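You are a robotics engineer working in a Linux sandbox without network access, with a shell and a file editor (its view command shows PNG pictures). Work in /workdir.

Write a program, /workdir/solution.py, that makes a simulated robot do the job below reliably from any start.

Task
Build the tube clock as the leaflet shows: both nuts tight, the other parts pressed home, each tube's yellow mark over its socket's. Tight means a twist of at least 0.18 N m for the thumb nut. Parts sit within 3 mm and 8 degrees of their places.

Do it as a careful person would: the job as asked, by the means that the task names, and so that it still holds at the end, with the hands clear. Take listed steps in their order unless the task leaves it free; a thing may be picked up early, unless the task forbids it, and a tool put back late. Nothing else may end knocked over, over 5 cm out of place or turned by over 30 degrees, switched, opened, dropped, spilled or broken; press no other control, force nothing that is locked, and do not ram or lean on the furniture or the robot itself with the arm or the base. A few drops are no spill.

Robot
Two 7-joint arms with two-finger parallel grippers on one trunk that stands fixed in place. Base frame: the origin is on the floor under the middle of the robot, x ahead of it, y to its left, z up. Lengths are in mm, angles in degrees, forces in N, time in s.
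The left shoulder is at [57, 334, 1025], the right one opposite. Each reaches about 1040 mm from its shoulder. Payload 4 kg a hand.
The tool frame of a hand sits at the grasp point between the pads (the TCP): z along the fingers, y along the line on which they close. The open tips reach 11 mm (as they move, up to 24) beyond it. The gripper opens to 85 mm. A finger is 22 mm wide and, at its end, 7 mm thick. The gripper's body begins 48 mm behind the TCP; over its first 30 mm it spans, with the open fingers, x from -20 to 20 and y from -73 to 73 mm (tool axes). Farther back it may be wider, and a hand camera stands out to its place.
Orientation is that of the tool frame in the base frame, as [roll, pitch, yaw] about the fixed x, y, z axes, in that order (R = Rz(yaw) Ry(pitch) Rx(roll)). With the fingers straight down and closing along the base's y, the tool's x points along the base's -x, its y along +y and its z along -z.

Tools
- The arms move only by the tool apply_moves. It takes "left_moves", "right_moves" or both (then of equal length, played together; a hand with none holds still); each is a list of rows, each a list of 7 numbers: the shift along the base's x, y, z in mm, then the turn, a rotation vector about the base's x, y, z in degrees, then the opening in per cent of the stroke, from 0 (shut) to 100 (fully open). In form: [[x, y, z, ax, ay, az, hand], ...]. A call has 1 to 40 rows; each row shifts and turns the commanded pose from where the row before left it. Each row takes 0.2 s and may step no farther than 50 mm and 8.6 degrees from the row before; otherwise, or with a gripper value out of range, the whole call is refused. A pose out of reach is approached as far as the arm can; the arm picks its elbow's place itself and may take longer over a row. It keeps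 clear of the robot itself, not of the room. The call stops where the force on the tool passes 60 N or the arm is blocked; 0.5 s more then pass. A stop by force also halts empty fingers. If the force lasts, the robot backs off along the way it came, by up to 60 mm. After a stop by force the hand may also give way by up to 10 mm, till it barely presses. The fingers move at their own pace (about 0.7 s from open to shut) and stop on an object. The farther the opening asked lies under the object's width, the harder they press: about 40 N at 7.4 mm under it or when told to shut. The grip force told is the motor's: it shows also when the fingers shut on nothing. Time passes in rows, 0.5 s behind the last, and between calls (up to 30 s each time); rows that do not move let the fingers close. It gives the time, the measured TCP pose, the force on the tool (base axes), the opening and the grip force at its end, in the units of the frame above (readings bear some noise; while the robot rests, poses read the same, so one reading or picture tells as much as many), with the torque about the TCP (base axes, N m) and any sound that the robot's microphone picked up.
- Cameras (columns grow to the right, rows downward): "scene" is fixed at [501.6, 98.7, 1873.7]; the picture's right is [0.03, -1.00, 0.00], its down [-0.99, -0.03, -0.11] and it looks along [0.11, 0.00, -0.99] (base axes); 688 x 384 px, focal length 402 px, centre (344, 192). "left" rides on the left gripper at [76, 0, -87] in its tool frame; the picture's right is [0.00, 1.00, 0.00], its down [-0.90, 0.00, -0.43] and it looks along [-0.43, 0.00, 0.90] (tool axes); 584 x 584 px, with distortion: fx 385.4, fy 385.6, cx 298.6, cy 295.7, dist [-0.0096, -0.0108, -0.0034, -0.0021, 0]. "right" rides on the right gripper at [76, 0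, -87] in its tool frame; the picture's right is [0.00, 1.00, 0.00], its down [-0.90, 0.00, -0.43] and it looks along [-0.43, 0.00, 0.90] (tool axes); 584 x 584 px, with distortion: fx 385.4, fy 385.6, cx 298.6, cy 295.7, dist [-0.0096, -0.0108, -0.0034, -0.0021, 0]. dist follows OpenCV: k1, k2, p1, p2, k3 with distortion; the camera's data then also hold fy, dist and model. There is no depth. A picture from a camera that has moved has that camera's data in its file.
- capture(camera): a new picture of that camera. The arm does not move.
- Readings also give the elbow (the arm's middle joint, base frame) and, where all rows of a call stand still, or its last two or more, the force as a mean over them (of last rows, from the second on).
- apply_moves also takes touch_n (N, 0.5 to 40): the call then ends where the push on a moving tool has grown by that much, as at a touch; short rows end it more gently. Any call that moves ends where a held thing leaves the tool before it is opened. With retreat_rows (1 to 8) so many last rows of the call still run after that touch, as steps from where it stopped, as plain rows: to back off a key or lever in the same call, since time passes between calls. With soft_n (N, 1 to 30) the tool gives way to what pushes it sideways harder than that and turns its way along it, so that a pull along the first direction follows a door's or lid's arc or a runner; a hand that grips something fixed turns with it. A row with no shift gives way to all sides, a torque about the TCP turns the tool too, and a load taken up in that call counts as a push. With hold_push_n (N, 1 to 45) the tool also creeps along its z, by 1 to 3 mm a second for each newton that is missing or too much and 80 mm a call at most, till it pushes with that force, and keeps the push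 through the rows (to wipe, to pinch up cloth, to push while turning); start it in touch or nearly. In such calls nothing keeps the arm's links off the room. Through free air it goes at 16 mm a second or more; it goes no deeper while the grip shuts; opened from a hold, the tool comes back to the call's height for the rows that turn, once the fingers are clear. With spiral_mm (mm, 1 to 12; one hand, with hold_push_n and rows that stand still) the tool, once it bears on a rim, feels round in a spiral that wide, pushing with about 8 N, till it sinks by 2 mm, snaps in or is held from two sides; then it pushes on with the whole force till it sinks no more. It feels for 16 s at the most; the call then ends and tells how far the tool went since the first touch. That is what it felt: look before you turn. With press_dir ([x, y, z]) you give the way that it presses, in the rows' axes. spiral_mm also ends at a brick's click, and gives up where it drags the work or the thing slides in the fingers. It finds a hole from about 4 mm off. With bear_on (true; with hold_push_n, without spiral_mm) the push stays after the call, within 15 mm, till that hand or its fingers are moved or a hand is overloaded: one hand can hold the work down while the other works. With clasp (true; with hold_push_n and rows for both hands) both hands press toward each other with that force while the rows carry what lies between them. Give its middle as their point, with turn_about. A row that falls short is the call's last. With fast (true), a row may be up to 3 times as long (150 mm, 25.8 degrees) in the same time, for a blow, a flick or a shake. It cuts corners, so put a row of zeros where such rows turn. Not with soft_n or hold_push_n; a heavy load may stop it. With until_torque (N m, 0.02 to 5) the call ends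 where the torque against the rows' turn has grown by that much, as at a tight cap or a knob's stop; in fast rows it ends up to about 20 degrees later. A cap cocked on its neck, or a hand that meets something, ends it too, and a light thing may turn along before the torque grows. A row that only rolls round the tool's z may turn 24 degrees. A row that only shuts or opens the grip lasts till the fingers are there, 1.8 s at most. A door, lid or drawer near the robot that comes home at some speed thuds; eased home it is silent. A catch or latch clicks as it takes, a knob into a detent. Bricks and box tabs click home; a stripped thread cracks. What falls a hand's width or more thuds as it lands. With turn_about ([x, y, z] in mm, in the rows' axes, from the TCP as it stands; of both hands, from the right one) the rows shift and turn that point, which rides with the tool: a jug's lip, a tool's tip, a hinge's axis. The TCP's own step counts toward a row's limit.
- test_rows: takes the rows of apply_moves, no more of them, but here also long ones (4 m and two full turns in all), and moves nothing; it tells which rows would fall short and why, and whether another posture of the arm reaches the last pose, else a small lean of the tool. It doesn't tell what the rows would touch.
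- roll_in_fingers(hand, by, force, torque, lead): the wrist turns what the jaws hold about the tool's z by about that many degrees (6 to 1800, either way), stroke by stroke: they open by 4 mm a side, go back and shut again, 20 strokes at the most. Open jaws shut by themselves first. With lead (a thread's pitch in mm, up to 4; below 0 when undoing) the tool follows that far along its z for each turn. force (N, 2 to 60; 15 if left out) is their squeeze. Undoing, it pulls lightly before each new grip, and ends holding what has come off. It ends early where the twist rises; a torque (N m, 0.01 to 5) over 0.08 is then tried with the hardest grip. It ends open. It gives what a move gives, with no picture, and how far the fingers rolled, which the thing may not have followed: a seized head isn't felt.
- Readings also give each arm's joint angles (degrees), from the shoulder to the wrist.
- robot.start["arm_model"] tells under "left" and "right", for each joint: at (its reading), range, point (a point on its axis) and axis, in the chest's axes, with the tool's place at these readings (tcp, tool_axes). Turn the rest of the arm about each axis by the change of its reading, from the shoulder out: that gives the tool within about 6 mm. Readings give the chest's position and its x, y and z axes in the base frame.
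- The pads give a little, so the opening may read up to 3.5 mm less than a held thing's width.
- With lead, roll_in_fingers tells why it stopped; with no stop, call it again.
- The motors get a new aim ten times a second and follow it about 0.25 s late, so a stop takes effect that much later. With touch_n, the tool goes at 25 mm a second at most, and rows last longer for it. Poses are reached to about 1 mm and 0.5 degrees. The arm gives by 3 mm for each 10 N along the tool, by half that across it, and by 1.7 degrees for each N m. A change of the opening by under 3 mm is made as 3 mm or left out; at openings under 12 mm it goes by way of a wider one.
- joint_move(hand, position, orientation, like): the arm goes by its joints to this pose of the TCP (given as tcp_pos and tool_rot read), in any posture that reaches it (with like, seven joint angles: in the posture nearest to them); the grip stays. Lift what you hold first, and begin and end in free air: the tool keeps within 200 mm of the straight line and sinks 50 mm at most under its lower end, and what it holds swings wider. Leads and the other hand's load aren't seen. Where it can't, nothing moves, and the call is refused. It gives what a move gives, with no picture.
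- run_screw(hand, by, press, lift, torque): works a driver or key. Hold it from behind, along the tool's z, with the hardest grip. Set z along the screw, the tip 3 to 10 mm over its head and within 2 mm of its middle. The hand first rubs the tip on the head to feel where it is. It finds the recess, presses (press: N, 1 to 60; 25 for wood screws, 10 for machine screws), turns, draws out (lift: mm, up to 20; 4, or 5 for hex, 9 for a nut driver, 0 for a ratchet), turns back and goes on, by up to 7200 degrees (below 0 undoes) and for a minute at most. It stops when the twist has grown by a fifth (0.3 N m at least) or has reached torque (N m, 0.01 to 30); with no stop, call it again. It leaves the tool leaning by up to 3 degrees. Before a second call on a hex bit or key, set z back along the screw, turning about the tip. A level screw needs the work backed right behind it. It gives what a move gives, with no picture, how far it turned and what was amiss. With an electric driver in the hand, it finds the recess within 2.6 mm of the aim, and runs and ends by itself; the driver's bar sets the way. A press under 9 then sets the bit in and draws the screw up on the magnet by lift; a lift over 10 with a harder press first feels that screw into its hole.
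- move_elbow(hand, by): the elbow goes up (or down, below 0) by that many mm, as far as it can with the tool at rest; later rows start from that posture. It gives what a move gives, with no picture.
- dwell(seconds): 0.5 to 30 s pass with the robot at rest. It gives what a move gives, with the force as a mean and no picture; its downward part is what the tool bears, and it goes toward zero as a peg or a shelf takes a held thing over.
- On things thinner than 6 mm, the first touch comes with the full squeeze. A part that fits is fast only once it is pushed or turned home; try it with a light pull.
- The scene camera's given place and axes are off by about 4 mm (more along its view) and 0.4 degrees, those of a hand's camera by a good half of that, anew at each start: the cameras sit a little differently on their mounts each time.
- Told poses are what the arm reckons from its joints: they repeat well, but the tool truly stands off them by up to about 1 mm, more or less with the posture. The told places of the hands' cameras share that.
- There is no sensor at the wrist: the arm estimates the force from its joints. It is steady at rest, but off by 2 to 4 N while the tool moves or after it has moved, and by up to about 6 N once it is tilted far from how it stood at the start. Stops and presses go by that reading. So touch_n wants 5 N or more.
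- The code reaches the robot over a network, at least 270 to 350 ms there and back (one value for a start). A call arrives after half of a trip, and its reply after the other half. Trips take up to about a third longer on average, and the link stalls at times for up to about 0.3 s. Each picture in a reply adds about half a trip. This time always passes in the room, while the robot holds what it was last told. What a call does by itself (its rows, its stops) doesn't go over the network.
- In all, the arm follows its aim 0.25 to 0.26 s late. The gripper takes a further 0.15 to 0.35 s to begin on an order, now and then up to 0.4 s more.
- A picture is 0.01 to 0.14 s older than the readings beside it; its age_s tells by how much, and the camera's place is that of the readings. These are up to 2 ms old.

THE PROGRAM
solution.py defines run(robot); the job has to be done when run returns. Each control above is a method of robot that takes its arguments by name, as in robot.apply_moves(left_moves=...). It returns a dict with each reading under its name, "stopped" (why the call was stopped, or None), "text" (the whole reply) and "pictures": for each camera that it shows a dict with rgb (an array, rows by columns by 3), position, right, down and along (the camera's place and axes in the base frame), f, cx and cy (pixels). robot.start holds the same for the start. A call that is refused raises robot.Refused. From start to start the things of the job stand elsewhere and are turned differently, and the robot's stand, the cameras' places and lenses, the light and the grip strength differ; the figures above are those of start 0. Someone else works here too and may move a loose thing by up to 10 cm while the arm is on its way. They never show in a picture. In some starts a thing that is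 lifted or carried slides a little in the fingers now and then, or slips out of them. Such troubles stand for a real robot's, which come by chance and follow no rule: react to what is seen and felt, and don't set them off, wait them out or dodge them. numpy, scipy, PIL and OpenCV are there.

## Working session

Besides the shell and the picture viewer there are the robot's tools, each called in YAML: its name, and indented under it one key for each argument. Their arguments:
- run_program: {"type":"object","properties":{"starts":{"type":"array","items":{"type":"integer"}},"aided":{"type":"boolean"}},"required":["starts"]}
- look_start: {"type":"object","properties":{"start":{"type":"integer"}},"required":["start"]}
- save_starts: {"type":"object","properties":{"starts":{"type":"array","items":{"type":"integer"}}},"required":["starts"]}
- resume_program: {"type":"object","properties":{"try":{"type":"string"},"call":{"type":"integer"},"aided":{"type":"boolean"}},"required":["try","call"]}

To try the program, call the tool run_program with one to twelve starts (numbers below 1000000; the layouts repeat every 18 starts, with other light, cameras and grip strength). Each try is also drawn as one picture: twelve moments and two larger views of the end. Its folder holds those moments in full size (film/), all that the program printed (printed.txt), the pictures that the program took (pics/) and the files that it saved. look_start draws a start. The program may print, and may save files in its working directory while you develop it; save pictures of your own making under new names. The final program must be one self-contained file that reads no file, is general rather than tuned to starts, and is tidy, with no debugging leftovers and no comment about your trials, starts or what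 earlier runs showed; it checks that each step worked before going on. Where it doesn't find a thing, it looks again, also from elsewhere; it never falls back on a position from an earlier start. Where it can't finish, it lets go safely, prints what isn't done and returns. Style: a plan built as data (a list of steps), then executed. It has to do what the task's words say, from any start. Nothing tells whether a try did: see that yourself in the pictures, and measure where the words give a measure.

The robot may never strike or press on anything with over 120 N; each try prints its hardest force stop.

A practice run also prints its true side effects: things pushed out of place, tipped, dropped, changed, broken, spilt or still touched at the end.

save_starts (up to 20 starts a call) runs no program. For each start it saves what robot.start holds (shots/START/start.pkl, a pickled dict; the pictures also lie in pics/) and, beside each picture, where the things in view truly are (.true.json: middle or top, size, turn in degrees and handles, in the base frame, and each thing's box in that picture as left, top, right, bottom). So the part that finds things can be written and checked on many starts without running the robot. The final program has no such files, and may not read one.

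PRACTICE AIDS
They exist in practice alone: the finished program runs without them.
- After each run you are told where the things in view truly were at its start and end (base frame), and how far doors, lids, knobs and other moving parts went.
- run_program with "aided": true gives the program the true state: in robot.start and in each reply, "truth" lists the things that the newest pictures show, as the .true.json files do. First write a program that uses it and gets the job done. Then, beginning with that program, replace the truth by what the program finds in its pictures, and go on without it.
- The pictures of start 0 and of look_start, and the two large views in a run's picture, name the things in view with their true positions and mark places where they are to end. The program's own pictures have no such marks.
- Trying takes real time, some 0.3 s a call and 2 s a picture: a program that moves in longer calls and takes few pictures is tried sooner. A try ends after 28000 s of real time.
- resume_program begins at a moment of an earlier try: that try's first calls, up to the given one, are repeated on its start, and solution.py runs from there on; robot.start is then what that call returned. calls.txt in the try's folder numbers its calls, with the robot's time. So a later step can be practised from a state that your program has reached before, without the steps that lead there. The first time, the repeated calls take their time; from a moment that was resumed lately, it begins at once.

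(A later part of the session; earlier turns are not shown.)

resume_program:
  try: "013_start14"
  call: 71
  aided: true

```text
start 14: the program ran to its end; ended at 1039 s after 235 calls; force stops 0; side effects: none; picture: runs/015_start14/film.png
truly, at the start (base frame, mm): cover plate middle [717.0, -270.0, 776.0], turned -90.0 degrees; driver module middle [540.0, -200.0, 770.0], turned 9.0 degrees; timer module middle [530.0, -63.0, 769.0], turned 13.0 degrees; power module middle [650.0, -207.0, 773.0], turned -128.0 degrees; thumb nut middle [575.0, -156.0, 769.0], turned 0.0 degrees; setting knob middle [564.0, -409.0, 770.0], turned 15.0 degrees; colon lamp middle [562.0, 214.0, 793.0], turned -90.0 degrees; thumb nut middle [520.0, -291.0, 769.0], turned 166.0 degrees; setting knob middle [514.0, -366.0, 770.0], turned 99.0 degrees; colon lamp middle [632.0, 214.0, 793.0], turned -90.0 degrees; number tube middle [711.0, 162.0, 772.0], turned 175.0 degrees; number tube middle [730.0, 317.0, 772.0], turned -38.0 degrees; number tube middle [557.0, 143.0, 772.0], turned -179.0 degrees; number tube middle [598.0, 323.0, 772.0], turned 159.0 degrees; number tube middle [709.0, 241.0, 772.0], turned -73.0 degrees; number tube middle [580.0, 369.0, 784.0], turned -84.0 degrees
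truly, at the end (base frame, mm): cover plate middle [690.0, 1.0, 822.0], turned -90.0 degrees; driver module middle [690.0, 63.0, 802.0], turned -90.0 degrees; timer module middle [690.0, 0.0, 802.0], turned -90.0 degrees; power module middle [690.0, -63.0, 805.0], turned -90.0 degrees; thumb nut middle [691.0, 108.0, 832.0], turned -32.0 degrees; setting knob middle [866.0, -60.0, 762.0], turned 178.0 degrees; colon lamp middle [633.0, -43.0, 821.0], turned -37.0 degrees; thumb nut middle [689.0, -108.0, 832.0], turned 7.0 degrees; setting knob middle [700.0, -23.0, 836.0], turned 123.0 degrees; colon lamp middle [633.0, 45.0, 821.0], turned -154.0 degrees; number tube middle [710.0, 163.0, 772.0], turned -178.0 degrees; number tube middle [730.0, 317.0, 772.0], turned -38.0 degrees; number tube middle [557.0, 143.0, 772.0], turned -179.0 degrees; number tube middle [598.0, 323.0, 772.0], turned 159.0 degrees; number tube middle [634.0, 103.0, 829.0], turned -89.0 degrees; number tube middle [583.0, 369.0, 782.0], turned -86.0 degrees
truly, parts that move: blue press top turns from 0 (shut) to 20 (open) degrees: 0 at the start, 0 to 0 on the way, 0 at the end
```

```bash
cd /workdir && cat > dev/brief.sh <<'E'
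# brief.sh RUN [from-pattern] [to-pattern]: log without plain moves
awk -v a="${2:-== state}" -v b="${3:-ZZZZ}" '$0~a{on=1} on&&$0~b{exit} on' runs/$1*/log.txt | grep -v -E '^[0-9]+ apply [lr] \[' | cut -c1-${W:-190}
E
bash dev/brief.sh 015 'power module' 'knob 1'
```

```text
== state 71 power module
  pick 0.0 right tilt 0 w 20 gape 16.0 flaw 0.0 0s
  locate 73 power 8 [-0.4 -0.3 -0.6  0.1  0.2 -0. ] 0.95 err [-0.  -0.5 -0. ] tilt 0/0 1s
  pick 0.0 right tilt 0 w 20 gape 16.0 flaw 0.0 0s
  locate 75 power 8 [-0.  -0.   0.4  0.1  0.  -0. ] 1.13 err [-0.1 -0.6  0.4] tilt 0/0 1s
  pick 0.0 right tilt 0 w 20 gape 16.0 flaw 0.0 0s
77 apply r touch_n=8 [650.0, -207.9, 787.4] F [0.5, -0.9, -0.4] M [0.07, 0.14, 0.24] w 36.5 0 J [-12, 69, 12, 58, 33] t 174
  grasp 80 [-0.4 -0.1  0.7  0.3  0.3  0.1] 0.82 err [-0.7 -0.6 -0.5] tilt 0/0
  move seat
  grasp 82 [ 0.5  0.  -0.9 -0.2  0.2  0. ] 0.62 err [-0.2 -0.6  1.2] tilt 0/0
  base 82 [ 0.1  0.2  0.7  0.6  0.1 -0.3] 0.51 [663.9  -0.1 764.6]
  grasp 84 [ 0.2  0.1 -0.2 -0.2  0.2  0. ] 0.62 err [-0.1 -0.5  0.5] tilt 1/1
  base 84 [ 0.2 -0.   0.3  0.2 -0.  -0.1] 0.5 [664.1  -0.1 764.9]
85 apply r touch_n=7 [689.3, -63.6, 821.6] F [-0.6, -0.8, 0.7] M [0.18, -0.05, 0.18] w 19.8 26 J [-19, 40, 17, 76, 60] t 188
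    > stopped in row 12 (right hand): TOUCH
  # touch [ 0.31 -0.61 -1.59 -0.43  0.27 -0.26]
86 apply r hold_push_n=30 press_dir=[0, 0, -1] [689.3, -63.2, 819.0] F [-12.6, -6.0, 27.9] M [0.04, 0.07, 0.25] w 19.8 27 J [-19, 40, 17, 76, 60] t 190
    > heard: snap
  # pushed [ 0.22 -0.97  1.01 -0.33  0.47 -0.26]
  grasp 87 [ 0.1 -0.1 -1.5  0.2 -0.7 -0.2] 0.58 err [0.5 0.1 1.7] tilt 0/0
  base 87 [ 0.2  0.3  0.1  0.  -0.1 -0. ] 0.51 [664.4   0.2 765. ]
  # seen [ 0.5  -0.83 -0.33  0.46  0.2  -0.49]
== state 90 cover plate
  pick 0.4 right tilt 15 w 48 gape 16.0 flaw 0.0 0s
  locate 92 plate 8 [ 0.2  0.1 -0.1 -0.4  0.1 -0. ] 1.16 err [ 0.4 -0.4  0.1] tilt 0/0 0s
  pick 0.4 right tilt 15 w 48 gape 16.0 flaw 0.0 0s
  locate 94 plate 8 [-0.   0.1  0.2 -0.  -0.1 -0. ] 1.11 err [ 0.4 -0.3  0.3] tilt 0/0 0s
  pick 0.4 right tilt 15 w 48 gape 16.0 flaw 0.0 0s
96 apply r touch_n=8 [717.0, -274.2, 790.5] F [1.6, -1.3, -0.4] M [0.35, 0.18, 0.27] w 64.3 0 J [-26, 52, 10, 66, 86] t 206
  grasp 99 [-0.3  0.1 -0.1  0.  -0.3 -0.1] 0.87 err [ 0.7 -0.5 -0.5] tilt 0/1
  move seat
  grasp 101 [ 0.2 -0.1 -0.3 -0.1  0.2 -0.1] 0.8 err [-0.  -1.  -0.3] tilt 1/1
  base 101 [-1.3 -0.4 -2.4 -0.2  0.2  0.2] 0.91 [663.1  -0.3 762.6]
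  grasp 103 [ 0.1 -0.  -0.  -0.   0.1 -0. ] 0.84 err [ 0.3 -1.4  0.4] tilt 1/1
  base 103 [ 0.1 -0.5 -0.3 -0.2  0.1  0. ] 0.91 [663.1  -0.7 762.3]
  grasp 105 [ 0.  -0.  -0.1 -0.1 -0.  -0. ] 0.87 err [ 0.5 -0.5  0.1] tilt 1/0
  base 105 [ 0.2  0.3  0.2 -0.2  0.1  0.1] 0.93 [663.3  -0.4 762.5]
  grasp 107 [-0.   0.  -0.  -0.1  0.  -0. ] 0.87 err [-0.3 -0.5 -0.3] tilt 1/0
  base 107 [-0.2  0.2  0.2 -0.1  0.   0. ] 0.91 [663.1  -0.2 762.7]
  grasp 109 [ 0.   0.   0.  -0.1  0.  -0. ] 0.87 err [-0.1 -0.6  0.1] tilt 1/0
  base 109 [-0.1 -0.3 -0.1 -0.1  0.   0. ] 0.93 [663.   -0.5 762.6]
110 apply r touch_n=7 [689.9, -4.2, 836.4] F [-0.4, -0.3, -0.9] M [0.1, -0.1, 0.13] w 48.0 26 J [-24, 41, 8, 70, 64] t 228
    > stopped in row 23 (right hand): TOUCH
  # touch [-0.24 -0.37 -0.85 -0.24  0.13 -0.27]
111 apply r hold_push_n=10 press_dir=[0, 0, -1] [690.0, -4.2, 836.3] F [-4.7, -2.9, 8.6] M [0.16, -0.07, 0.1] w 48.0 27 J [-24, 42, 8, 70, 64] t 230
  # pushed [-0.43 -0.42 -0.76 -0.44  0.42 -0.19]
  grasp 112 [-0.1 -0.  -0.1  0.1 -0.7  0.1] 0.82 err [ 0.4 -1.6  0.8] tilt 0/0
  base 112 [ 0.3 -0.2  0.6 -0.1 -0.   0. ] 0.84 [663.3  -0.7 763.2]
  # seen [-0.15 -0.47 -0.29  0.13  0.31 -0.15]
== state 115 thumb nut 1
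  pick 0.0 left tilt 3 w 25.6 gape 16.0 flaw 0.0 0s
  pick 4.5 right tilt 3 w 25.6 gape 16.0 flaw 0.0 0s
  locate 118 nut 8 [-2.3  1.8  1.6  8.4 11.4  6.8] 0.95 err [-0.4  0.5  1.9] tilt 0/12 0s
  pick 5.5 right tilt 7 w 25.6 gape 16.0 flaw 0.0 0s
  locate 121 nut 8 [-1.1 -0.1 -1.6  2.4  2.3 11.7] 0.82 err [-1.   0.4  0.2] tilt 0/16 0s
  pick 5.1 right tilt 4 w 25.6 gape 16.0 flaw 0.0 0s
123 apply r touch_n=8 [573.9, -157.4, 789.4] F [-0.2, -0.5, -0.9] M [0.16, -0.13, 0.28] w 41.6 0 J [-2, 88, -3, 44, -34] t 258
  grasp 126 [ 2.4 -0.1  1.   0.  14.8 -0. ] 0.74 err [-0.3  0.2 -0.7] tilt 4/4
  move stand
  grasp 128 [ 0.4  0.1 -0.3  0.   0.9 -0. ] 0.58 err [-0.4  0.5 -0.3] tilt 0/1
130 apply r touch_n=5 [550.0, 0.6, 789.1] F [-0.6, -1.3, 2.2] M [0.08, -0.02, 0.26] w 25.3 27 J [8, 72, -8, 56, -73] t 269
  pick 4.5 right tilt 3 w 25.6 gape 16.0 flaw 0.0 0s
  pick 0.0 left tilt 0 w 25.6 gape 16.0 flaw 0.0 0s
  locate 135 nut 8 [  2.   -0.6  -0.2  -8.8   1.2 124.8] 1.14 err [ 1.2 -0.1  0.3] tilt 0/7 0s
  pick 0.5 left tilt 7 w 25.6 gape 16.0 flaw 0.0 0s
  locate 137 nut 8 [  -1.4    1.    -0.     8.2    0.7 -101.1] 0.98 err [0.6 0.3 0.3] tilt 0/0 0s
  pick 0.1 left tilt 0 w 25.6 gape 16.0 flaw 0.0 0s
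139 apply l touch_n=8 [551.1, 0.4, 788.6] F [-0.4, -1.2, 1.6] M [0.19, 0.04, 0.0] w 41.3 0 J [-80, 71, 75, 85, 127] t 290
  grasp 142 [-0.1 -0.1 -0.4  0.1  1.2  0. ] 0.81 err [ 0.4 -0.1 -0.8] tilt 1/1
  move seat
  grasp 144 [-0.1 -0.1  0.1 -0.  -0.1  0. ] 0.83 err [ 0.6  0.2 -0.3] tilt 1/0
  base 144 [ 0.6  0.7 -0.5 -0.1 -0.1  0.1] 0.75 [663.9  -0.  762.6]
  grasp 146 [ 0.1  0.  -0.2  0.1 -0.1  0. ] 0.88 err [ 1.1 -0.1 -0.2] tilt 1/0
  base 146 [ 0.1  0.   0.2  0.  -0.2 -0.1] 0.77 [664.    0.  762.8]
147 apply l touch_n=5 [689.2, 108.5, 857.5] F [1.4, -0.8, 1.6] M [0.18, 0.12, -0.01] w 25.6 27 J [-78, 44, 71, 92, 130] t 302
    > stopped in row 10 (left hand): TOUCH
  # touch [ 0.22 -0.31 -6.62  0.19 -0.15 -0.6 ]
149 roll_ l by=1800 lead=1.0 torque=0.3 force=20 [690.2, 108.4, 853.0] F [-0.1, -0.4, 1.0] M [0.12, -0.01, 0.0] w 38.1 0 J [-38, 45, 34, 79, 161] t 362
    > fingers rolled: 740.0
    > strokes: 5
  # rolled [-0.57  0.12 -2.12  0.55 -0.41 19.8 ] None
151 roll_ l by=1800 lead=1.0 torque=0.3 force=20 [689.7, 108.6, 851.7] F [0.8, -0.6, 0.5] M [0.12, -0.01, -0.03] w 38.1 0 J [-34, 44, 30, 78, 163] t 423
    > fingers rolled: 720.0
    > strokes: 5
  # rolled [ 0.09 -0.03 -0.82  0.72 -0.73 19.9 ] None
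153 roll_ l by=1800 lead=1.0 torque=0.3 force=20 [690.2, 108.5, 849.3] F [0.3, -0.3, -0.1] M [0.21, -0.06, 0.1] w 38.4 0 J [-31, 43, 27, 79, 159] t 494
    > fingers rolled: 737.0
    > strokes: 6
  # rolled [-0.12  0.    1.58  0.72 -1.4  15.1 ] None
155 roll_ l by=1800 lead=1.0 torque=0.3 force=20 [690.3, 109.0, 849.1] F [0.3, -0.6, 1.7] M [0.23, 0.0, 0.01] w 38.4 0 J [-6, 44, 5, 76, 29] t 543
    > fingers rolled: 209.0
    > strokes: 5
    > stopped: the twist at the wrist rose to the torque asked for
  # rolled [  -0.28   -0.99    1.79    0.88   -0.66 -124.6 ] the twist at the wrist rose to the torque asked for
== state 159 thumb nut 2
  pick 0.0 right tilt 3 w 25.6 gape 16.0 flaw 0.0 0s
  locate 162 nut 8 [-0.1  0.3  0.3  2.2  1.8  1.5] 1.07 err [ 0.3 -0.2  0.5] tilt 0/0 0s
  pick 0.0 right tilt 0 w 25.6 gape 16.0 flaw 0.0 0s
  locate 164 nut 8 [-0.1  0.   0.   0.  -0.  -2.2] 0.86 err [ 0.3 -0.2  0.5] tilt 0/0 0s
  pick 0.0 right tilt 0 w 25.6 gape 16.0 flaw 0.0 0s
166 apply r touch_n=8 [519.8, -291.7, 789.5] F [0.4, 0.0, 0.2] M [-0.05, -0.1, 0.19] w 41.3 0 J [23, 103, -23, 41, -38] t 561
  grasp 169 [-0.2 -0.1  0.1 -0.1  2.6  0.1] 0.86 err [ 0.1 -0.  -0.3] tilt 1/3
  move seat
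  grasp 171 [-0.5 -0.   0.5 -0.  -0.8  0.1] 0.94 err [ 0.7 -0.8 -0.9] tilt 3/1
  base 171 [ 0.3  0.   0.8  0.2  0.  -0.4] 0.94 [664.3   0.  763.6]
  grasp 173 [-0.1  0.1  0.  -0.1 -0.3  0.1] 0.93 err [ 1.4 -0.5 -0.2] tilt 2/0
  base 173 [-0.   0.2  0.1  0.  -0.   0. ] 0.95 [664.3   0.2 763.7]
  grasp 175 [-0.2  0.1  0.2 -0.1 -0.2  0.1] 0.94 err [ 1.4 -0.4 -0.5] tilt 2/1
  base 175 [ 0.2 -0.  -0.1  0.1  0.  -0. ] 0.95 [664.5   0.2 763.7]
176 apply r touch_n=5 [688.3, -107.6, 858.5] F [1.2, 0.3, -0.4] M [-0.02, 0.11, 0.22] w 25.3 27 J [-28, 47, 26, 76, 144] t 581
    > stopped in row 13 (right hand): TOUCH
  # touch [ 0.25 -0.49 -6.04 -0.07  0.33 -0.01]
178 roll_ r by=1800 lead=1.0 torque=0.3 force=20 [688.7, -108.0, 856.1] F [0.1, -0.9, -0.8] M [0.18, -0.15, 0.11] w 38.4 0 J [28, 47, -24, 77, -144] t 648
    > fingers rolled: 1030.0
    > strokes: 6
  # rolled [  0.29  -0.54  -3.62   1.43  -0.34 -49.49] None
180 roll_ r by=1800 lead=1.0 torque=0.3 force=20 [688.5, -107.5, 854.5] F [1.6, 0.1, -0.9] M [-0.05, 0.09, 0.12] w 38.4 0 J [31, 47, -26, 77, -164] t 709
    > fingers rolled: 740.0
    > strokes: 5
  # rolled [  0.37  -0.68  -2.03   1.19  -0.39 -29.09] None
182 roll_ r by=1800 lead=1.0 torque=0.3 force=20 [688.9, -107.6, 853.0] F [1.3, 0.1, -0.1] M [-0.08, 0.15, 0.06] w 38.4 0 J [30, 46, -26, 78, -162] t 769
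    > fingers rolled: 590.0
    > strokes: 6
  # rolled [  0.15  -0.64  -0.52   1.05  -0.71 -30.69] None
184 roll_ r by=1800 lead=1.0 torque=0.3 force=20 [687.9, -107.8, 853.1] F [1.6, 0.5, 0.1] M [-0.13, 0.15, 0.09] w 38.4 0 J [3, 47, -2, 74, -30] t 818
    > fingers rolled: 209.0
    > strokes: 5
    > stopped: the twist at the wrist rose to the torque asked for
  # rolled [   2.73   -0.38   -0.6     3.22   -0.79 -173.08] the twist at the wrist rose to the torque asked for
```

```bash
cd /workdir && bash dev/brief.sh 015 'knob 1' | grep -v -E '^  (pick|base)' | cut -c1-170
```

```text
== state 188 knob 1
  locate 190 knob 8 [ 0.1 -0.4  0.9 -0.5 -0.2 10.4] 1.06 err [ 0.1 -0.5  1.9] tilt 0/1 0s
  locate 192 knob 8 [0.  0.1 0.  0.5 0.  0.2] 1.03 err [ 0.1 -0.4  1.9] tilt 0/0 0s
194 apply r touch_n=8 [563.3, -414.2, 788.8] F [0.9, -0.6, -0.6] M [0.13, 0.07, 0.23] w 36.5 0 J [-28, 90, 8, 47, 93] t 834
  grasp 197 [-0.  -0.   0.9 -0.1  0.5 -0. ] 0.96 err [0.  0.1 0.7] tilt 0/0
  move seat
  grasp 199 [ 0.1 -0.   0.1  0.1  0.3  0. ] 0.68 err [ 0.5 -0.5  1. ] tilt 1/0
  grasp 201 [ 0.2 -0.  -0.3  0.   0.   0. ] 0.68 err [-0.1 -0.2  0.4] tilt 1/0
202 apply r touch_n=7 [688.3, 35.0, 863.8] F [0.4, -0.4, 0.3] M [-0.05, -0.04, 0.2] w 21.8 27 J [15, 37, -1, 73, -58] t 850
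    > stopped in row 16 (right hand): TOUCH
  # touch [-0.12 -0.27 -6.81 -0.35  0.13 -0.06]
203 apply r hold_push_n=30 press_dir=[0, 0, -1] [691.6, 34.7, 852.4] F [-2.2, -3.3, 22.6] M [-0.28, 0.15, 0.33] w 21.1 26 J [15, 39, -1, 70, -59] t 852
  # pushed [-3.92 -0.07  4.51 -0.57  1.23 -0.04]
  grasp 204 [  1.3  -0.   -9.2  -0.1 -19.2  -0.1] 0.77 err [ 0.6 -0.1 -0.4] tilt 23/18
  # seen [ -2.62  -0.66  -4.97  -8.68 -16.26  -0.15]
== state 207 knob 2
  locate 209 knob 8 [-0.  -0.5 -0.6  0.2 -0.2 -6.4] 0.93 err [-0.1 -0.5  0.7] tilt 0/0 0s
  locate 211 knob 8 [ 0.  -0.   0.2  0.  -0.  -0.7] 1.01 err [-0.  -0.5  0.9] tilt 0/0 0s
213 apply r touch_n=8 [513.2, -367.0, 788.1] F [0.9, -0.3, -0.9] M [-0.01, 0.1, 0.24] w 37.1 0 J [-11, 104, 11, 37, 59] t 869
  grasp 216 [ 1.  -0.  -0.6  0.  -0.1  0. ] 0.98 err [ 0.6 -0.6  1.2] tilt 0/0
  move seat
  grasp 218 [-0.1  0.   0.   0.  -0.2 -0. ] 0.91 err [-0.2  0.   1.2] tilt 0/0
  grasp 220 [-0.1 -0.   0.2  0.   0.1  0. ] 0.85 err [-0.3 -0.2  0.8] tilt 0/0
221 apply r touch_n=7 [691.7, -30.4, 863.3] F [1.3, 0.6, 0.3] M [-0.02, 0.03, 0.24] w 22.1 26 J [-5, 28, 4, 86, 8] t 884
    > stopped in row 14 (right hand): TOUCH
  # touch [ 0.53 -0.32 -6.33  0.   -0.05 -0.16]
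222 apply r hold_push_n=30 press_dir=[0, 0, -1] [694.8, -27.0, 849.1] F [3.6, 1.9, 16.7] M [-0.01, 0.26, 0.17] w 21.8 26 J [-5, 30, 4, 82, 8] t 886
  # pushed [-2.95 -3.98  7.85 -0.57  0.77 -0.16]
  grasp 223 [-3.8  0.2  1.   0.1 -4.4 -0. ] 0.28 err [-4.2 -3.3 -7. ] tilt 67/4
  # seen [ 0.58 -2.02  8.77  1.95 -2.84 -0.16]
== state 226 lamp 1
  locate 229 lamp 8 [ 1.3 -0.5  9.3  0.1  0.1 -7.9] 0.7 err [ 1.5 -0.6  8.8] tilt 0/0 0s
  locate 231 lamp 8 [-0.4  0.2 -7.5 -0.8 -0.9  2.3] 0.85 err [ 0.6 -0.1  1.3] tilt 0/1 0s
233 apply l touch_n=8 [632.7, 214.3, 811.7] F [1.0, 0.3, 2.0] M [0.14, -0.04, -0.06] w 27.2 0 J [-1, 75, 0, 55, 10] t 907
  grasp 236 [-1.1 -0.2  1.7  0.   0.8  0. ] 0.78 err [-0.4  1.  -0.8] tilt 0/2
  move seat
  grasp 238 [-0.7  0.2  2.4 -0.2  1.9  0. ] 0.61 err [-0.5  3.1 -3.7] tilt 2/2
  grasp 240 [-0.3  0.1 -0.5 -0.2 -1.1 -0. ] 0.81 err [ 0.5  2.1 -3. ] tilt 3/1
241 apply l touch_n=7 [633.6, 41.7, 841.1] F [-1.3, -0.3, 4.1] M [0.48, 0.0, 0.04] w 10.9 27 J [-14, 52, 14, 73, 51] t 921
  # touch [ 0.14 -0.57  1.06 -0.94 -0.3   0.09]
242 apply l hold_push_n=30 press_dir=[0, 0, -1] [633.4, 41.8, 839.2] F [-10.7, 5.4, 28.8] M [0.51, 0.27, 0.04] w 10.9 27 J [-14, 52, 14, 72, 51] t 923
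    > heard: snap
  # pushed [ 0.09 -0.69  2.96 -0.96 -0.    0.1 ]
  grasp 243 [-0.3  0.1  0.2 -0.1  0.5 -0. ] 0.81 err [-0.2  3.2 -3.1] tilt 4/0
  # seen [-0.07 -1.4   3.62 -0.54 -0.06  0.03]
== state 246 lamp 2
  locate 248 lamp 8 [-0.8  0.8  9.6  0.1  0.6  2.7] 0.57 err [-0.4  0.6  8.9] tilt 0/0 0s
  # lamp 2: the lamp isn't where it was
  locate 252 lamp 135 [ 0.7 -1.9 -6.8 -1.9 -0.7 -0.8] 0.72 err [-0.  -0.3  2. ] tilt 0/2 0s
  locate 254 lamp 8 [  0.4   0.2   6.7   2.3   0.3 -16.2] 0.66 err [ 0.7 -1.2  8.7] tilt 0/0 0s
  locate 256 lamp 8 [ 0.   0.2 -6.9 -0.6 -0.3 -3. ] 0.73 err [ 0.6 -0.7  1.8] tilt 0/0 0s
258 apply l touch_n=8 [562.5, 213.5, 813.0] F [0.7, -0.6, 1.9] M [0.23, -0.03, 0.04] w 27.2 0 J [-11, 90, 9, 47, 52] t 947
  grasp 261 [-0.6  0.2  2.2 -0.3  0.  -0. ] 0.59 err [ 0.4  0.5 -0.2] tilt 0/1
  move seat
  grasp 263 [-0.5  0.1  1.7 -0.3  1.4  0. ] 0.6 err [-0.6  0.9 -1.6] tilt 1/1
  grasp 265 [-0.3 -0.1  0.1  0.1 -0.3 -0. ] 0.82 err [-1.   0.3 -1.3] tilt 2/0
266 apply l touch_n=7 [634.6, -44.2, 842.6] F [-0.1, 0.5, 5.5] M [0.11, 0.02, 0.01] w 10.9 27 J [1, 34, -1, 82, -12] t 962
  # touch [-0.08  0.64 -0.44 -0.04  0.   -0.24]
267 apply l hold_push_n=30 press_dir=[0, 0, -1] [635.2, -44.4, 839.1] F [-8.0, 6.4, 28.9] M [0.32, 0.35, -0.01] w 10.9 27 J [1, 34, -1, 82, -12] t 964
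    > heard: snap
  # pushed [-0.89  1.01  3.07  0.16  0.25 -0.24]
  grasp 268 [-1.3 -0.2 -1.2  0.3  0.7 -0. ] 0.81 err [-1.3  1.5 -2.6] tilt 2/1
  # seen [ 0.8   0.36  2.06  0.18  1.08 -0.22]
== state 271 tube 1
  locate 273 tube 8 [ 0.4  0.1  0.5 -1.   0.4  0.2] 1.08 err [-0.5  0.6  0.4] tilt 91/90 1s
  locate 275 tube 8 [-0.1  0.1  0.5  1.  -0.1 -0.1] 1.05 err [-0.5  0.6  1.1] tilt 91/90 1s
277 apply l touch_n=8 [684.5, 236.6, 789.0] F [-0.2, 0.3, 2.2] M [0.03, -0.07, 0.02] w 36.8 0 J [6, 61, -5, 61, -14] t 984
  grasp 280 [-0.   0.2 -0.4  2.6  0.6 -1.4] 0.73 err [0.5 0.7 1. ] tilt 91/89
  move pass
  grasp 282 [-0.   0.1  0.2  5.5  0.1 -0.2] 0.85 err [-0.   0.8  0.8] tilt 43/41
286 apply r touch_n=8 [574.6, 31.6, 886.6] F [-1.0, -2.4, -0.1] M [0.43, -0.1, -0.06] w 34.6 0 J [-10, 70, -43, 66, -7] t 1003
  grasp 292 [ 1.3 -0.5 -3.1  0.6 -0.7 -0.2] 0.8 err [ 1.9 -1.7  1.3] tilt 42/42
  move seat
  grasp 294 [ 0.5 -0.1 -0.5  0.4  0.8  0.8] 0.57 err [-2.3 -0.   2.8] tilt 1/1
  grasp 296 [ 0.  -0.2  0.7  0.4  0.7  0.7] 0.56 err [-0.7 -0.6  1.5] tilt 0/1
  grasp 298 [-0.1 -0.1  0.2  0.2  0.1  0.3] 0.55 err [-0.5 -0.8  1.2] tilt 1/1
  grasp 300 [-0.1  0.1  0.1 -0.3 -0.  -0.5] 0.61 err [-0.5 -0.3  1. ] tilt 1/0
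301 apply r touch_n=7 [627.9, 103.7, 855.0] F [0.4, 0.2, -0.3] M [-0.15, -0.05, 0.22] w 18.9 27 J [-13, 48, 26, 65, 113] t 1031
    > stopped in row 14 (right hand): TOUCH
  # touch [ 1.76 -0.99 -2.02 -0.37 -0.71 -0.73]
302 apply r hold_push_n=30 press_dir=[0, 0, -1] [629.9, 102.9, 848.6] F [-5.0, -7.4, 23.1] M [-0.34, -0.01, 0.27] w 18.9 26 J [-12, 50, 27, 64, 112] t 1033
    > heard: snap
  # pushed [-1.18 -0.15  4.31 -0.34  0.21 -0.59]
  grasp 303 [-0.6  0.3 -4.3 -1.  -2.  -1.9] 0.47 err [-1.2 -0.5  0.4] tilt 1/3
  # seen [-0.79 -0.49  0.06 -0.16  2.1  -2.65]
```

```bash
cd /workdir; ls; wc -l dev/src/*; cat solution.py
```

```text
dev
pics
runs
shots
solution.py
start0
states
   11 dev/src/0_head.py
   65 dev/src/a_geo.py
   88 dev/src/b_shapes.py
   79 dev/src/c_view.py
  100 dev/src/d_fit.py
  150 dev/src/d_look.py
   83 dev/src/e_kit.py
  148 dev/src/f_arm.py
  181 dev/src/g_find.py
  278 dev/src/h_plan.py
   11 dev/src/h_steps.py
   98 dev/src/i_world.py
  322 dev/src/j_job.py
 1614 total
exec(open('/workdir/dev/exp.py').read())
def run(robot):
    job=begin(robot)
    for step in PLAN[:11]:
        if step in job.world.seated: continue
        dump(job,step.name)
        try: job.carry_out(step)
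        except Exception: log(traceback.format_exc()); return
```

```bash
cd /workdir; cat dev/src/j_job.py
```

```text
# ---------------------------------------------------------------- doing the job

HOVER = 45.0
SURVEY = {"right": (-60, -230, -400), "left": (70, 230, 390, 550)}


def downward(yaw=0.0, lean=0.0):
    """The tool pointing down, with its camera towards the yaw and its fingers leaning that way."""
    return turn("z", yaw) @ turn("y", -lean) @ frame(np.diag([1.0, -1, -1]))


def raised(T, level):
    return shift(z=max(level - T[2, 3], 0)) @ T


def small(step, mm, degrees):
    return np.linalg.norm(step[:3]) < mm and np.linalg.norm(step[3:]) < degrees


class Job:
    def __init__(self, robot):
        self.robot, self.world = robot, World()
        self.arms = [Arm(robot, "left"), Arm(robot, "right")]

    # ------------------------------------------------------------ getting about

    def outline(self, arm):
        """Points on the hand and on what it holds."""
        points = [*hand_points(round(max(arm.opening, arm.width)))]
        if arm.part:
            low, high = arm.part.shape.corners.min(0), arm.part.shape.corners.max(0)
            points.append(put(arm.grasp, skin((low + high) / 2, (high - low) / 2, 15)))
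        return np.vstack(points)

    def travel(self, arm, goal):
        """Takes the hand up, across and down to the goal, no higher than it must."""
        step, points = 28 if arm.part else ROW_MM, self.outline(arm)
        room = self.world.room() if self.world.base is not None else None
        for level in np.arange(min(arm.pose[2, 3], goal[2, 3]), 1100, 15).tolist() + [1100]:
            start = arm.within_reach(raised(arm.pose, level))
            across = [arm.within_reach(T) for T in (start, *arm.wound(start, raised(goal, level), step))]
            if room is None or room.headroom(np.array(across), points, 22).min() > 12:
                break
        up = between(arm.pose, start, 20) if not small(gap(arm.pose, start), 1, 1) else []
        down = between(across[-1], goal, 20) if not small(gap(across[-1], goal), 0.1, 0.1) else []
        if arm.follow(up + across[0 if up else 1:] + (across[-1:] + down if down else [])):
            return self.check_hold(arm)
        self.check_hold(arm)
        if "out of reach" not in arm.text:
            raise Trouble(f"the {arm.name} arm was stopped on its way: {arm.stopped}")
        arm.go(arm.within_reach(raised(arm.pose, max(level + 70, 980))))
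        self.swing(arm, arm.within_reach(raised(goal, max(level + 70, 980))))
        if not arm.go(goal, 20):
            raise Trouble(f"the {arm.name} arm can't get there")
        self.check_hold(arm)

    def swing(self, arm, goal):
        """Goes by the joints to the goal, in the arm's usual posture."""
        try:
            arm.command("joint_move", position=(goal[:3, 3] - arm.offset).tolist(), like=arm.posture(goal)[0].tolist(),
                        orientation=Rotation.from_matrix(goal[:3, :3]).as_euler("xyz", degrees=True).tolist())
        except self.robot.Refused as refusal:
            raise Trouble(f"the {arm.name} arm can't get there") from refusal

    def park(self, arm):
        place = shift(420, arm.side * 480, 1060) @ downward()
        if not small(gap(arm.pose, place), 20, 20):
            self.travel(arm, place)

    def make_way(self, arm):
        self.park(self.arms[1 - self.arms.index(arm)])

    def check_hold(self, arm):
        if arm.part and not arm.held - 4.5 < arm.width < arm.held + 3:
            part, arm.part = arm.part, None
            part.pose, part.sureness = arm.measured @ arm.grasp, 0.0
            part.pose[2, 3] = MAT_Z
            self.world.loose.append(part)
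            raise Trouble(f"the {part.kind} isn't in the {arm.name} hand as it should be")

    # ------------------------------------------------------------ looking

    def survey(self):
        """Looks over the whole bench with both hands."""
        views, tool = [], downward(0, 10)
        for arm in self.arms[::-1]:
            self.make_way(arm)
            arm.opening, pictures = STROKE, []
            for x, y in [(580, y) for y in SURVEY[arm.name][::-1]] + [(770, y) for y in SURVEY[arm.name]]:
                self.travel(arm, shift(*(x, y, 1060) - (tool @ MOUNT)[:3, 3]) @ tool)
                pictures.append(arm.picture())
            if arm.mount is MOUNT:
                arm.mount = find_mount(pictures, arm.width)[0]
            views += [arm.view(picture) for picture in pictures]
        done = collections.Counter(step.kind for step in self.world.seated)
        self.world.take_stock(views, {kind: count - done[kind] for kind, count in COUNTS.items()})

    def seek(self, thing):
        """Looks from above for a thing that has got away; tells whether it was found near its last place."""
        place, views = middle(thing.kind, thing.pose), []
        arm = self.arms[int(place[1] < 0)]
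        self.make_way(arm)
        arm.opening = STROKE
        for aside in (-45, 45):
            tool = downward(0, 20)
            eye = (max(place[0] - 20, 500), place[1] + aside, 1010)
            self.travel(arm, arm.within_reach(shift(*eye - (tool @ MOUNT)[:3, 3]) @ tool))
            views.append(arm.look())
        thing.pose, thing.sureness = self.world.locate(thing, views, 135)
        return thing.sureness > 0.6

    def see_grasp(self, arm, view):
        """Measures how the part lies between the fingers."""
        part, T = arm.part, view.tool @ arm.grasp
        spread = np.array([2, 0.3, 2, 0.5, 4, 0.5])
        prior = np.linalg.inv(np.linalg.inv(firmness(spread, view.tool)) + (part.kind == "tube") * 36 *
                              np.outer(*[np.r_[0, 0, 0, T[:3, 2]]] * 2))
        T, met = fit_edges(part.shape, T, [view], prior, (8, 6, 4, 3, 2, 2), 0.7)
        arm.grasp = inv(view.tool) @ T
        return met

    def see_base(self, arm, view):
        """Measures where the base stands."""
        world = self.world
        hiding = world.clock()[1:] + ([(arm.part.shape, view.tool @ arm.grasp)] if arm.part else [])
        world.base, met = fit_edges(BASE, world.base, [view], firmness([3, 3, 2, 0.15, 0.15, 1]), (9, 7, 5, 3, 2, 2), 1.2, hiding)
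        return met

    # ------------------------------------------------------------ picking up

    def fetch(self, route):
        """Picks up a loose part of the route's kind; gives the arm that holds it."""
        world = self.world
        ways = [(route.pick(thing.pose, world.room(thing)), thing) for thing in world.loose if thing.kind == route.kind]
        if not ways:
            raise Trouble(f"no {route.kind} is to be seen")
        (pick, thing), views = min(ways, key=lambda way: way[0].cost + 20 * max(0.8 - way[1].sureness, 0)), []
        for _ in range(6):
            if not pick.arm:
                raise Trouble(f"the {route.kind} lies where the fingers can't get at it")
            arm, width, last = pick.arm, route.holds.widths[pick.hold], pick
            self.make_way(arm)
            arm.opening = min(width + 45, STROKE)
            aside = shift(*-40 * pick.tool[:3, 0] * (1, 1, 0) + 50 * UP) if not views else np.eye(4)
            self.travel(arm, self.clear_over(arm, aside @ shift(z=HOVER) @ pick.tool))
            views.append(arm.look())
            thing.pose, thing.sureness = world.locate(thing, views[-3:], 8)
            if thing.sureness < 0.6:
                thing.sureness = 0.0
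                raise Trouble(f"the {route.kind} isn't where it was")
            pick = route.pick(thing.pose, world.room(thing), last.tool)
            if len(views) > 1 and pick.arm is arm and small(gap(last.tool, pick.tool), 15, 20):
                return self.take(pick, thing, route.holds)
        raise Trouble(f"the {route.kind} can't be made out")

    def clear_over(self, arm, T):
        """The pose, raised until the hand is well clear of all things, and within reach."""
        lack = 8 - self.world.room().headroom(T[None], self.outline(arm), 8)[0]
        return arm.within_reach(shift(z=max(lack, 0)) @ T)

    def take(self, pick, thing, holds):
        arm, width = pick.arm, holds.widths[pick.hold]
        arm.opening = width + pick.gape
        arm.go(self.clear_over(arm, shift(z=25) @ pick.tool), 15)
        arm.go(pick.tool, 5, touch_n=8)
        if not small(gap(arm.measured, pick.tool), 3, 3):
            arm.go(shift(z=30) @ arm.pose, 15)
            raise Trouble(f"something is in the way of the fingers at the {thing.kind}")
        arm.grip(0)
        self.world.loose.remove(thing)
        arm.part, arm.held, arm.grasp = thing, width, inv(holds.tools[pick.hold])
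        self.check_hold(arm)
        arm.go(arm.within_reach(shift(z=30) @ arm.pose), 8)
        self.check_hold(arm)
        self.see_grasp(arm, arm.look())
        return arm

    def let_go(self, arm, gape):
        """Opens the fingers a little and lifts them off the part."""
        arm.part = None
        arm.grip(arm.held + gape)
        arm.go(self.clear_over(arm, shift(z=HOVER) @ arm.pose), 8)

    # ------------------------------------------------------------ changing the hold

    def hand_over(self, giver, route, hold):
        """Passes the part to the other hand; gives that arm."""
        taker, part = route.other(giver), giver.part
        tool, width = route.holds.tools[hold], route.holds.widths[hold]
        place = meeting(giver, taker, part.kind, (inv(giver.grasp), tool), (giver.held, width), self.world.room())
        self.travel(giver, place @ inv(giver.grasp))
        self.see_grasp(giver, giver.look())
        place = giver.pose @ giver.grasp
        taker.opening = width + GAPE
        self.travel(taker, place @ tool @ shift(z=-120))
        taker.go(place @ tool @ shift(z=-30), 20)
        taker.look()
        taker.go(place @ tool, 5, touch_n=8)
        if not small(gap(taker.measured, place @ tool), 3, 3):
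            taker.go(taker.pose @ shift(z=-120), 20)
            raise Trouble(f"the hands can't pass the {part.kind}")
        taker.grip(0)
        taker.part, taker.held, taker.grasp = part, width, inv(tool)
        self.check_hold(taker)
        giver.part = None
        giver.grip(giver.held + GAPE)
        giver.go(giver.pose @ shift(z=-70), 12)
        giver.look()
        self.park(giver)
        self.see_grasp(taker, taker.look())
        self.check_hold(taker)
        return taker

    def set_down(self, arm, route):
        """Stands the part upright on a free spot of the mat, where it can be taken in a better hold."""
        world, part, holds = self.world, arm.part, route.holds
        room, grid = world.room(), world.bench.grid[::10, ::10].reshape(-1, 2)
        free = ndimage.distance_transform_edt(np.abs(room.maps["all"] - MAT_Z) < 2, CELL)[::10, ::10].ravel()
        way = np.abs(grid - (580, world.base[1, 3] / 2)).sum(1) / 150 + np.maximum(55 - free, 0) / 10
        spots = best(np.where(free > 28, way, np.inf), 12)
        poses = np.array([shift(*grid[k], MAT_Z) @ turn("z", yaw) for k in spots for yaw in ALL_ROUND]).reshape(-1, 4, 4)
        cost = np.repeat(way[spots], len(ALL_ROUND))
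        cost += reach_cost(arm, room, shift(z=2) @ poses @ inv(arm.grasp), np.full(len(poses), arm.held), RELEASE, 60)
        if part.kind not in ROUND:
            cost += reach_cost(self.arms[route.next_arm], room, poses @ holds.tools[route.next_hold],
                               np.full(len(poses), holds.widths[route.next_hold]), GAPE, 60)
        if not np.isfinite(cost).any():
            raise Trouble(f"there is no place to set the {part.kind} down")
        spot = poses[cost.argmin()]
        self.travel(arm, shift(z=15) @ spot @ inv(arm.grasp))
        self.see_grasp(arm, arm.look())
        arm.go(shift(z=6) @ spot @ inv(arm.grasp), 6)
        arm.go(shift(z=-3) @ spot @ inv(arm.grasp), 1.5, touch_n=5)
        part.pose = spot
        self.let_go(arm, RELEASE + 3)
        world.loose.append(part)

    # ------------------------------------------------------------ seating

    def seat_error(self, arm, step, spin):
        """The step that would take the held part to its seat."""
        return gap(arm.measured @ arm.grasp, self.world.seat(step) @ spin)

    def align(self, arm, step, spin):
        """Brings the part by sight to just over its seat."""
        def tool(height):
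            return self.world.seat(step) @ shift(z=step.entry + height) @ spin @ inv(arm.grasp)
        self.travel(arm, tool(14))
        for _ in range(5):
            view = arm.look()
            self.see_grasp(arm, view)
            self.see_base(arm, view)
            miss = gap(arm.pose, tool(3))
            if np.hypot(*miss[:2]) < 0.6 and small(miss, 2, 1.0):
                break
            arm.go(tool(3), 5)
            self.check_hold(arm)

    def press(self, arm, step, spin):
        """Pushes the part down into its seat."""
        arm.go(shift(z=-step.entry - 6) @ arm.pose, 1.0, touch_n=7)
        print("touch", self.seat_error(arm, step, spin))
        arm.stay(6, hold_push_n=step.push, press_dir=[0, 0, -1],
                 **({"spiral_mm": 3} if self.seat_error(arm, step, spin)[2] < 1.5 - step.entry else {}))
        print("pushed", self.seat_error(arm, step, spin))
        view = arm.look()
        self.see_grasp(arm, view)
        self.see_base(arm, view)
        print("seen", self.seat_error(arm, step, spin))
        self.world.seated[step] = spin
        self.let_go(arm, RELEASE)
        arm.look()

    def screw(self, arm, step, spin):
        arm.go(shift(z=-step.entry) @ arm.pose, 1.0, touch_n=5)
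        print("touch", self.seat_error(arm, step, spin))
        arm.look()
        for _ in range(4):
            arm.command("roll_in_fingers", by=1800, lead=1.0, torque=0.3, force=20)
            print("rolled", self.seat_error(arm, step, spin), arm.stopped)
            arm.look()
            if arm.stopped:
                break
        self.world.seated[step] = spin
        self.let_go(arm, RELEASE + 3)
        arm.look()

    def install(self, step):
        """Gets a part of the step's kind into its seat."""
        route = Route(self.arms, step.kind, self.world.seat(step), self.world.room(step=step))
        arm = next((arm for arm in self.arms if arm.part), None) or self.fetch(route)
        for _ in range(6):
            move, detail = route.next_move(arm, inv(arm.grasp), arm.held)
            if move == "pass":
                arm = self.hand_over(arm, route, detail)
            elif move == "stand":
                self.set_down(arm, route)
                arm = self.fetch(route)
            else:
                self.align(arm, step, detail)
                return (self.screw if step.kind == "nut" else self.press)(arm, step, detail)
        raise Trouble(f"no hold was found in which to seat the {step.kind}")

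    def recover(self, step):
        """Frees the empty hands and finds again what has got away."""
        for arm in self.arms:
            if not arm.part and arm.opening < 5:
                arm.go(self.clear_over(arm, shift(z=20) @ arm.pose), 10)
                arm.grip(40)
        lost = [thing for thing in self.world.loose if not thing.sureness]
        in_sight = [thing for thing in self.world.loose if thing.kind == step.kind] or any(arm.part for arm in self.arms)
        if not in_sight or not all(self.seek(thing) for thing in lost):
            self.survey()

    def carry_out(self, step):
        for _ in range(6):
            try:
                return self.install(step)
            except Trouble as trouble:
                print(f"{step.name}: {trouble}")
                self.recover(step)
        raise Trouble(f"the {step.name} couldn't be fitted")
```

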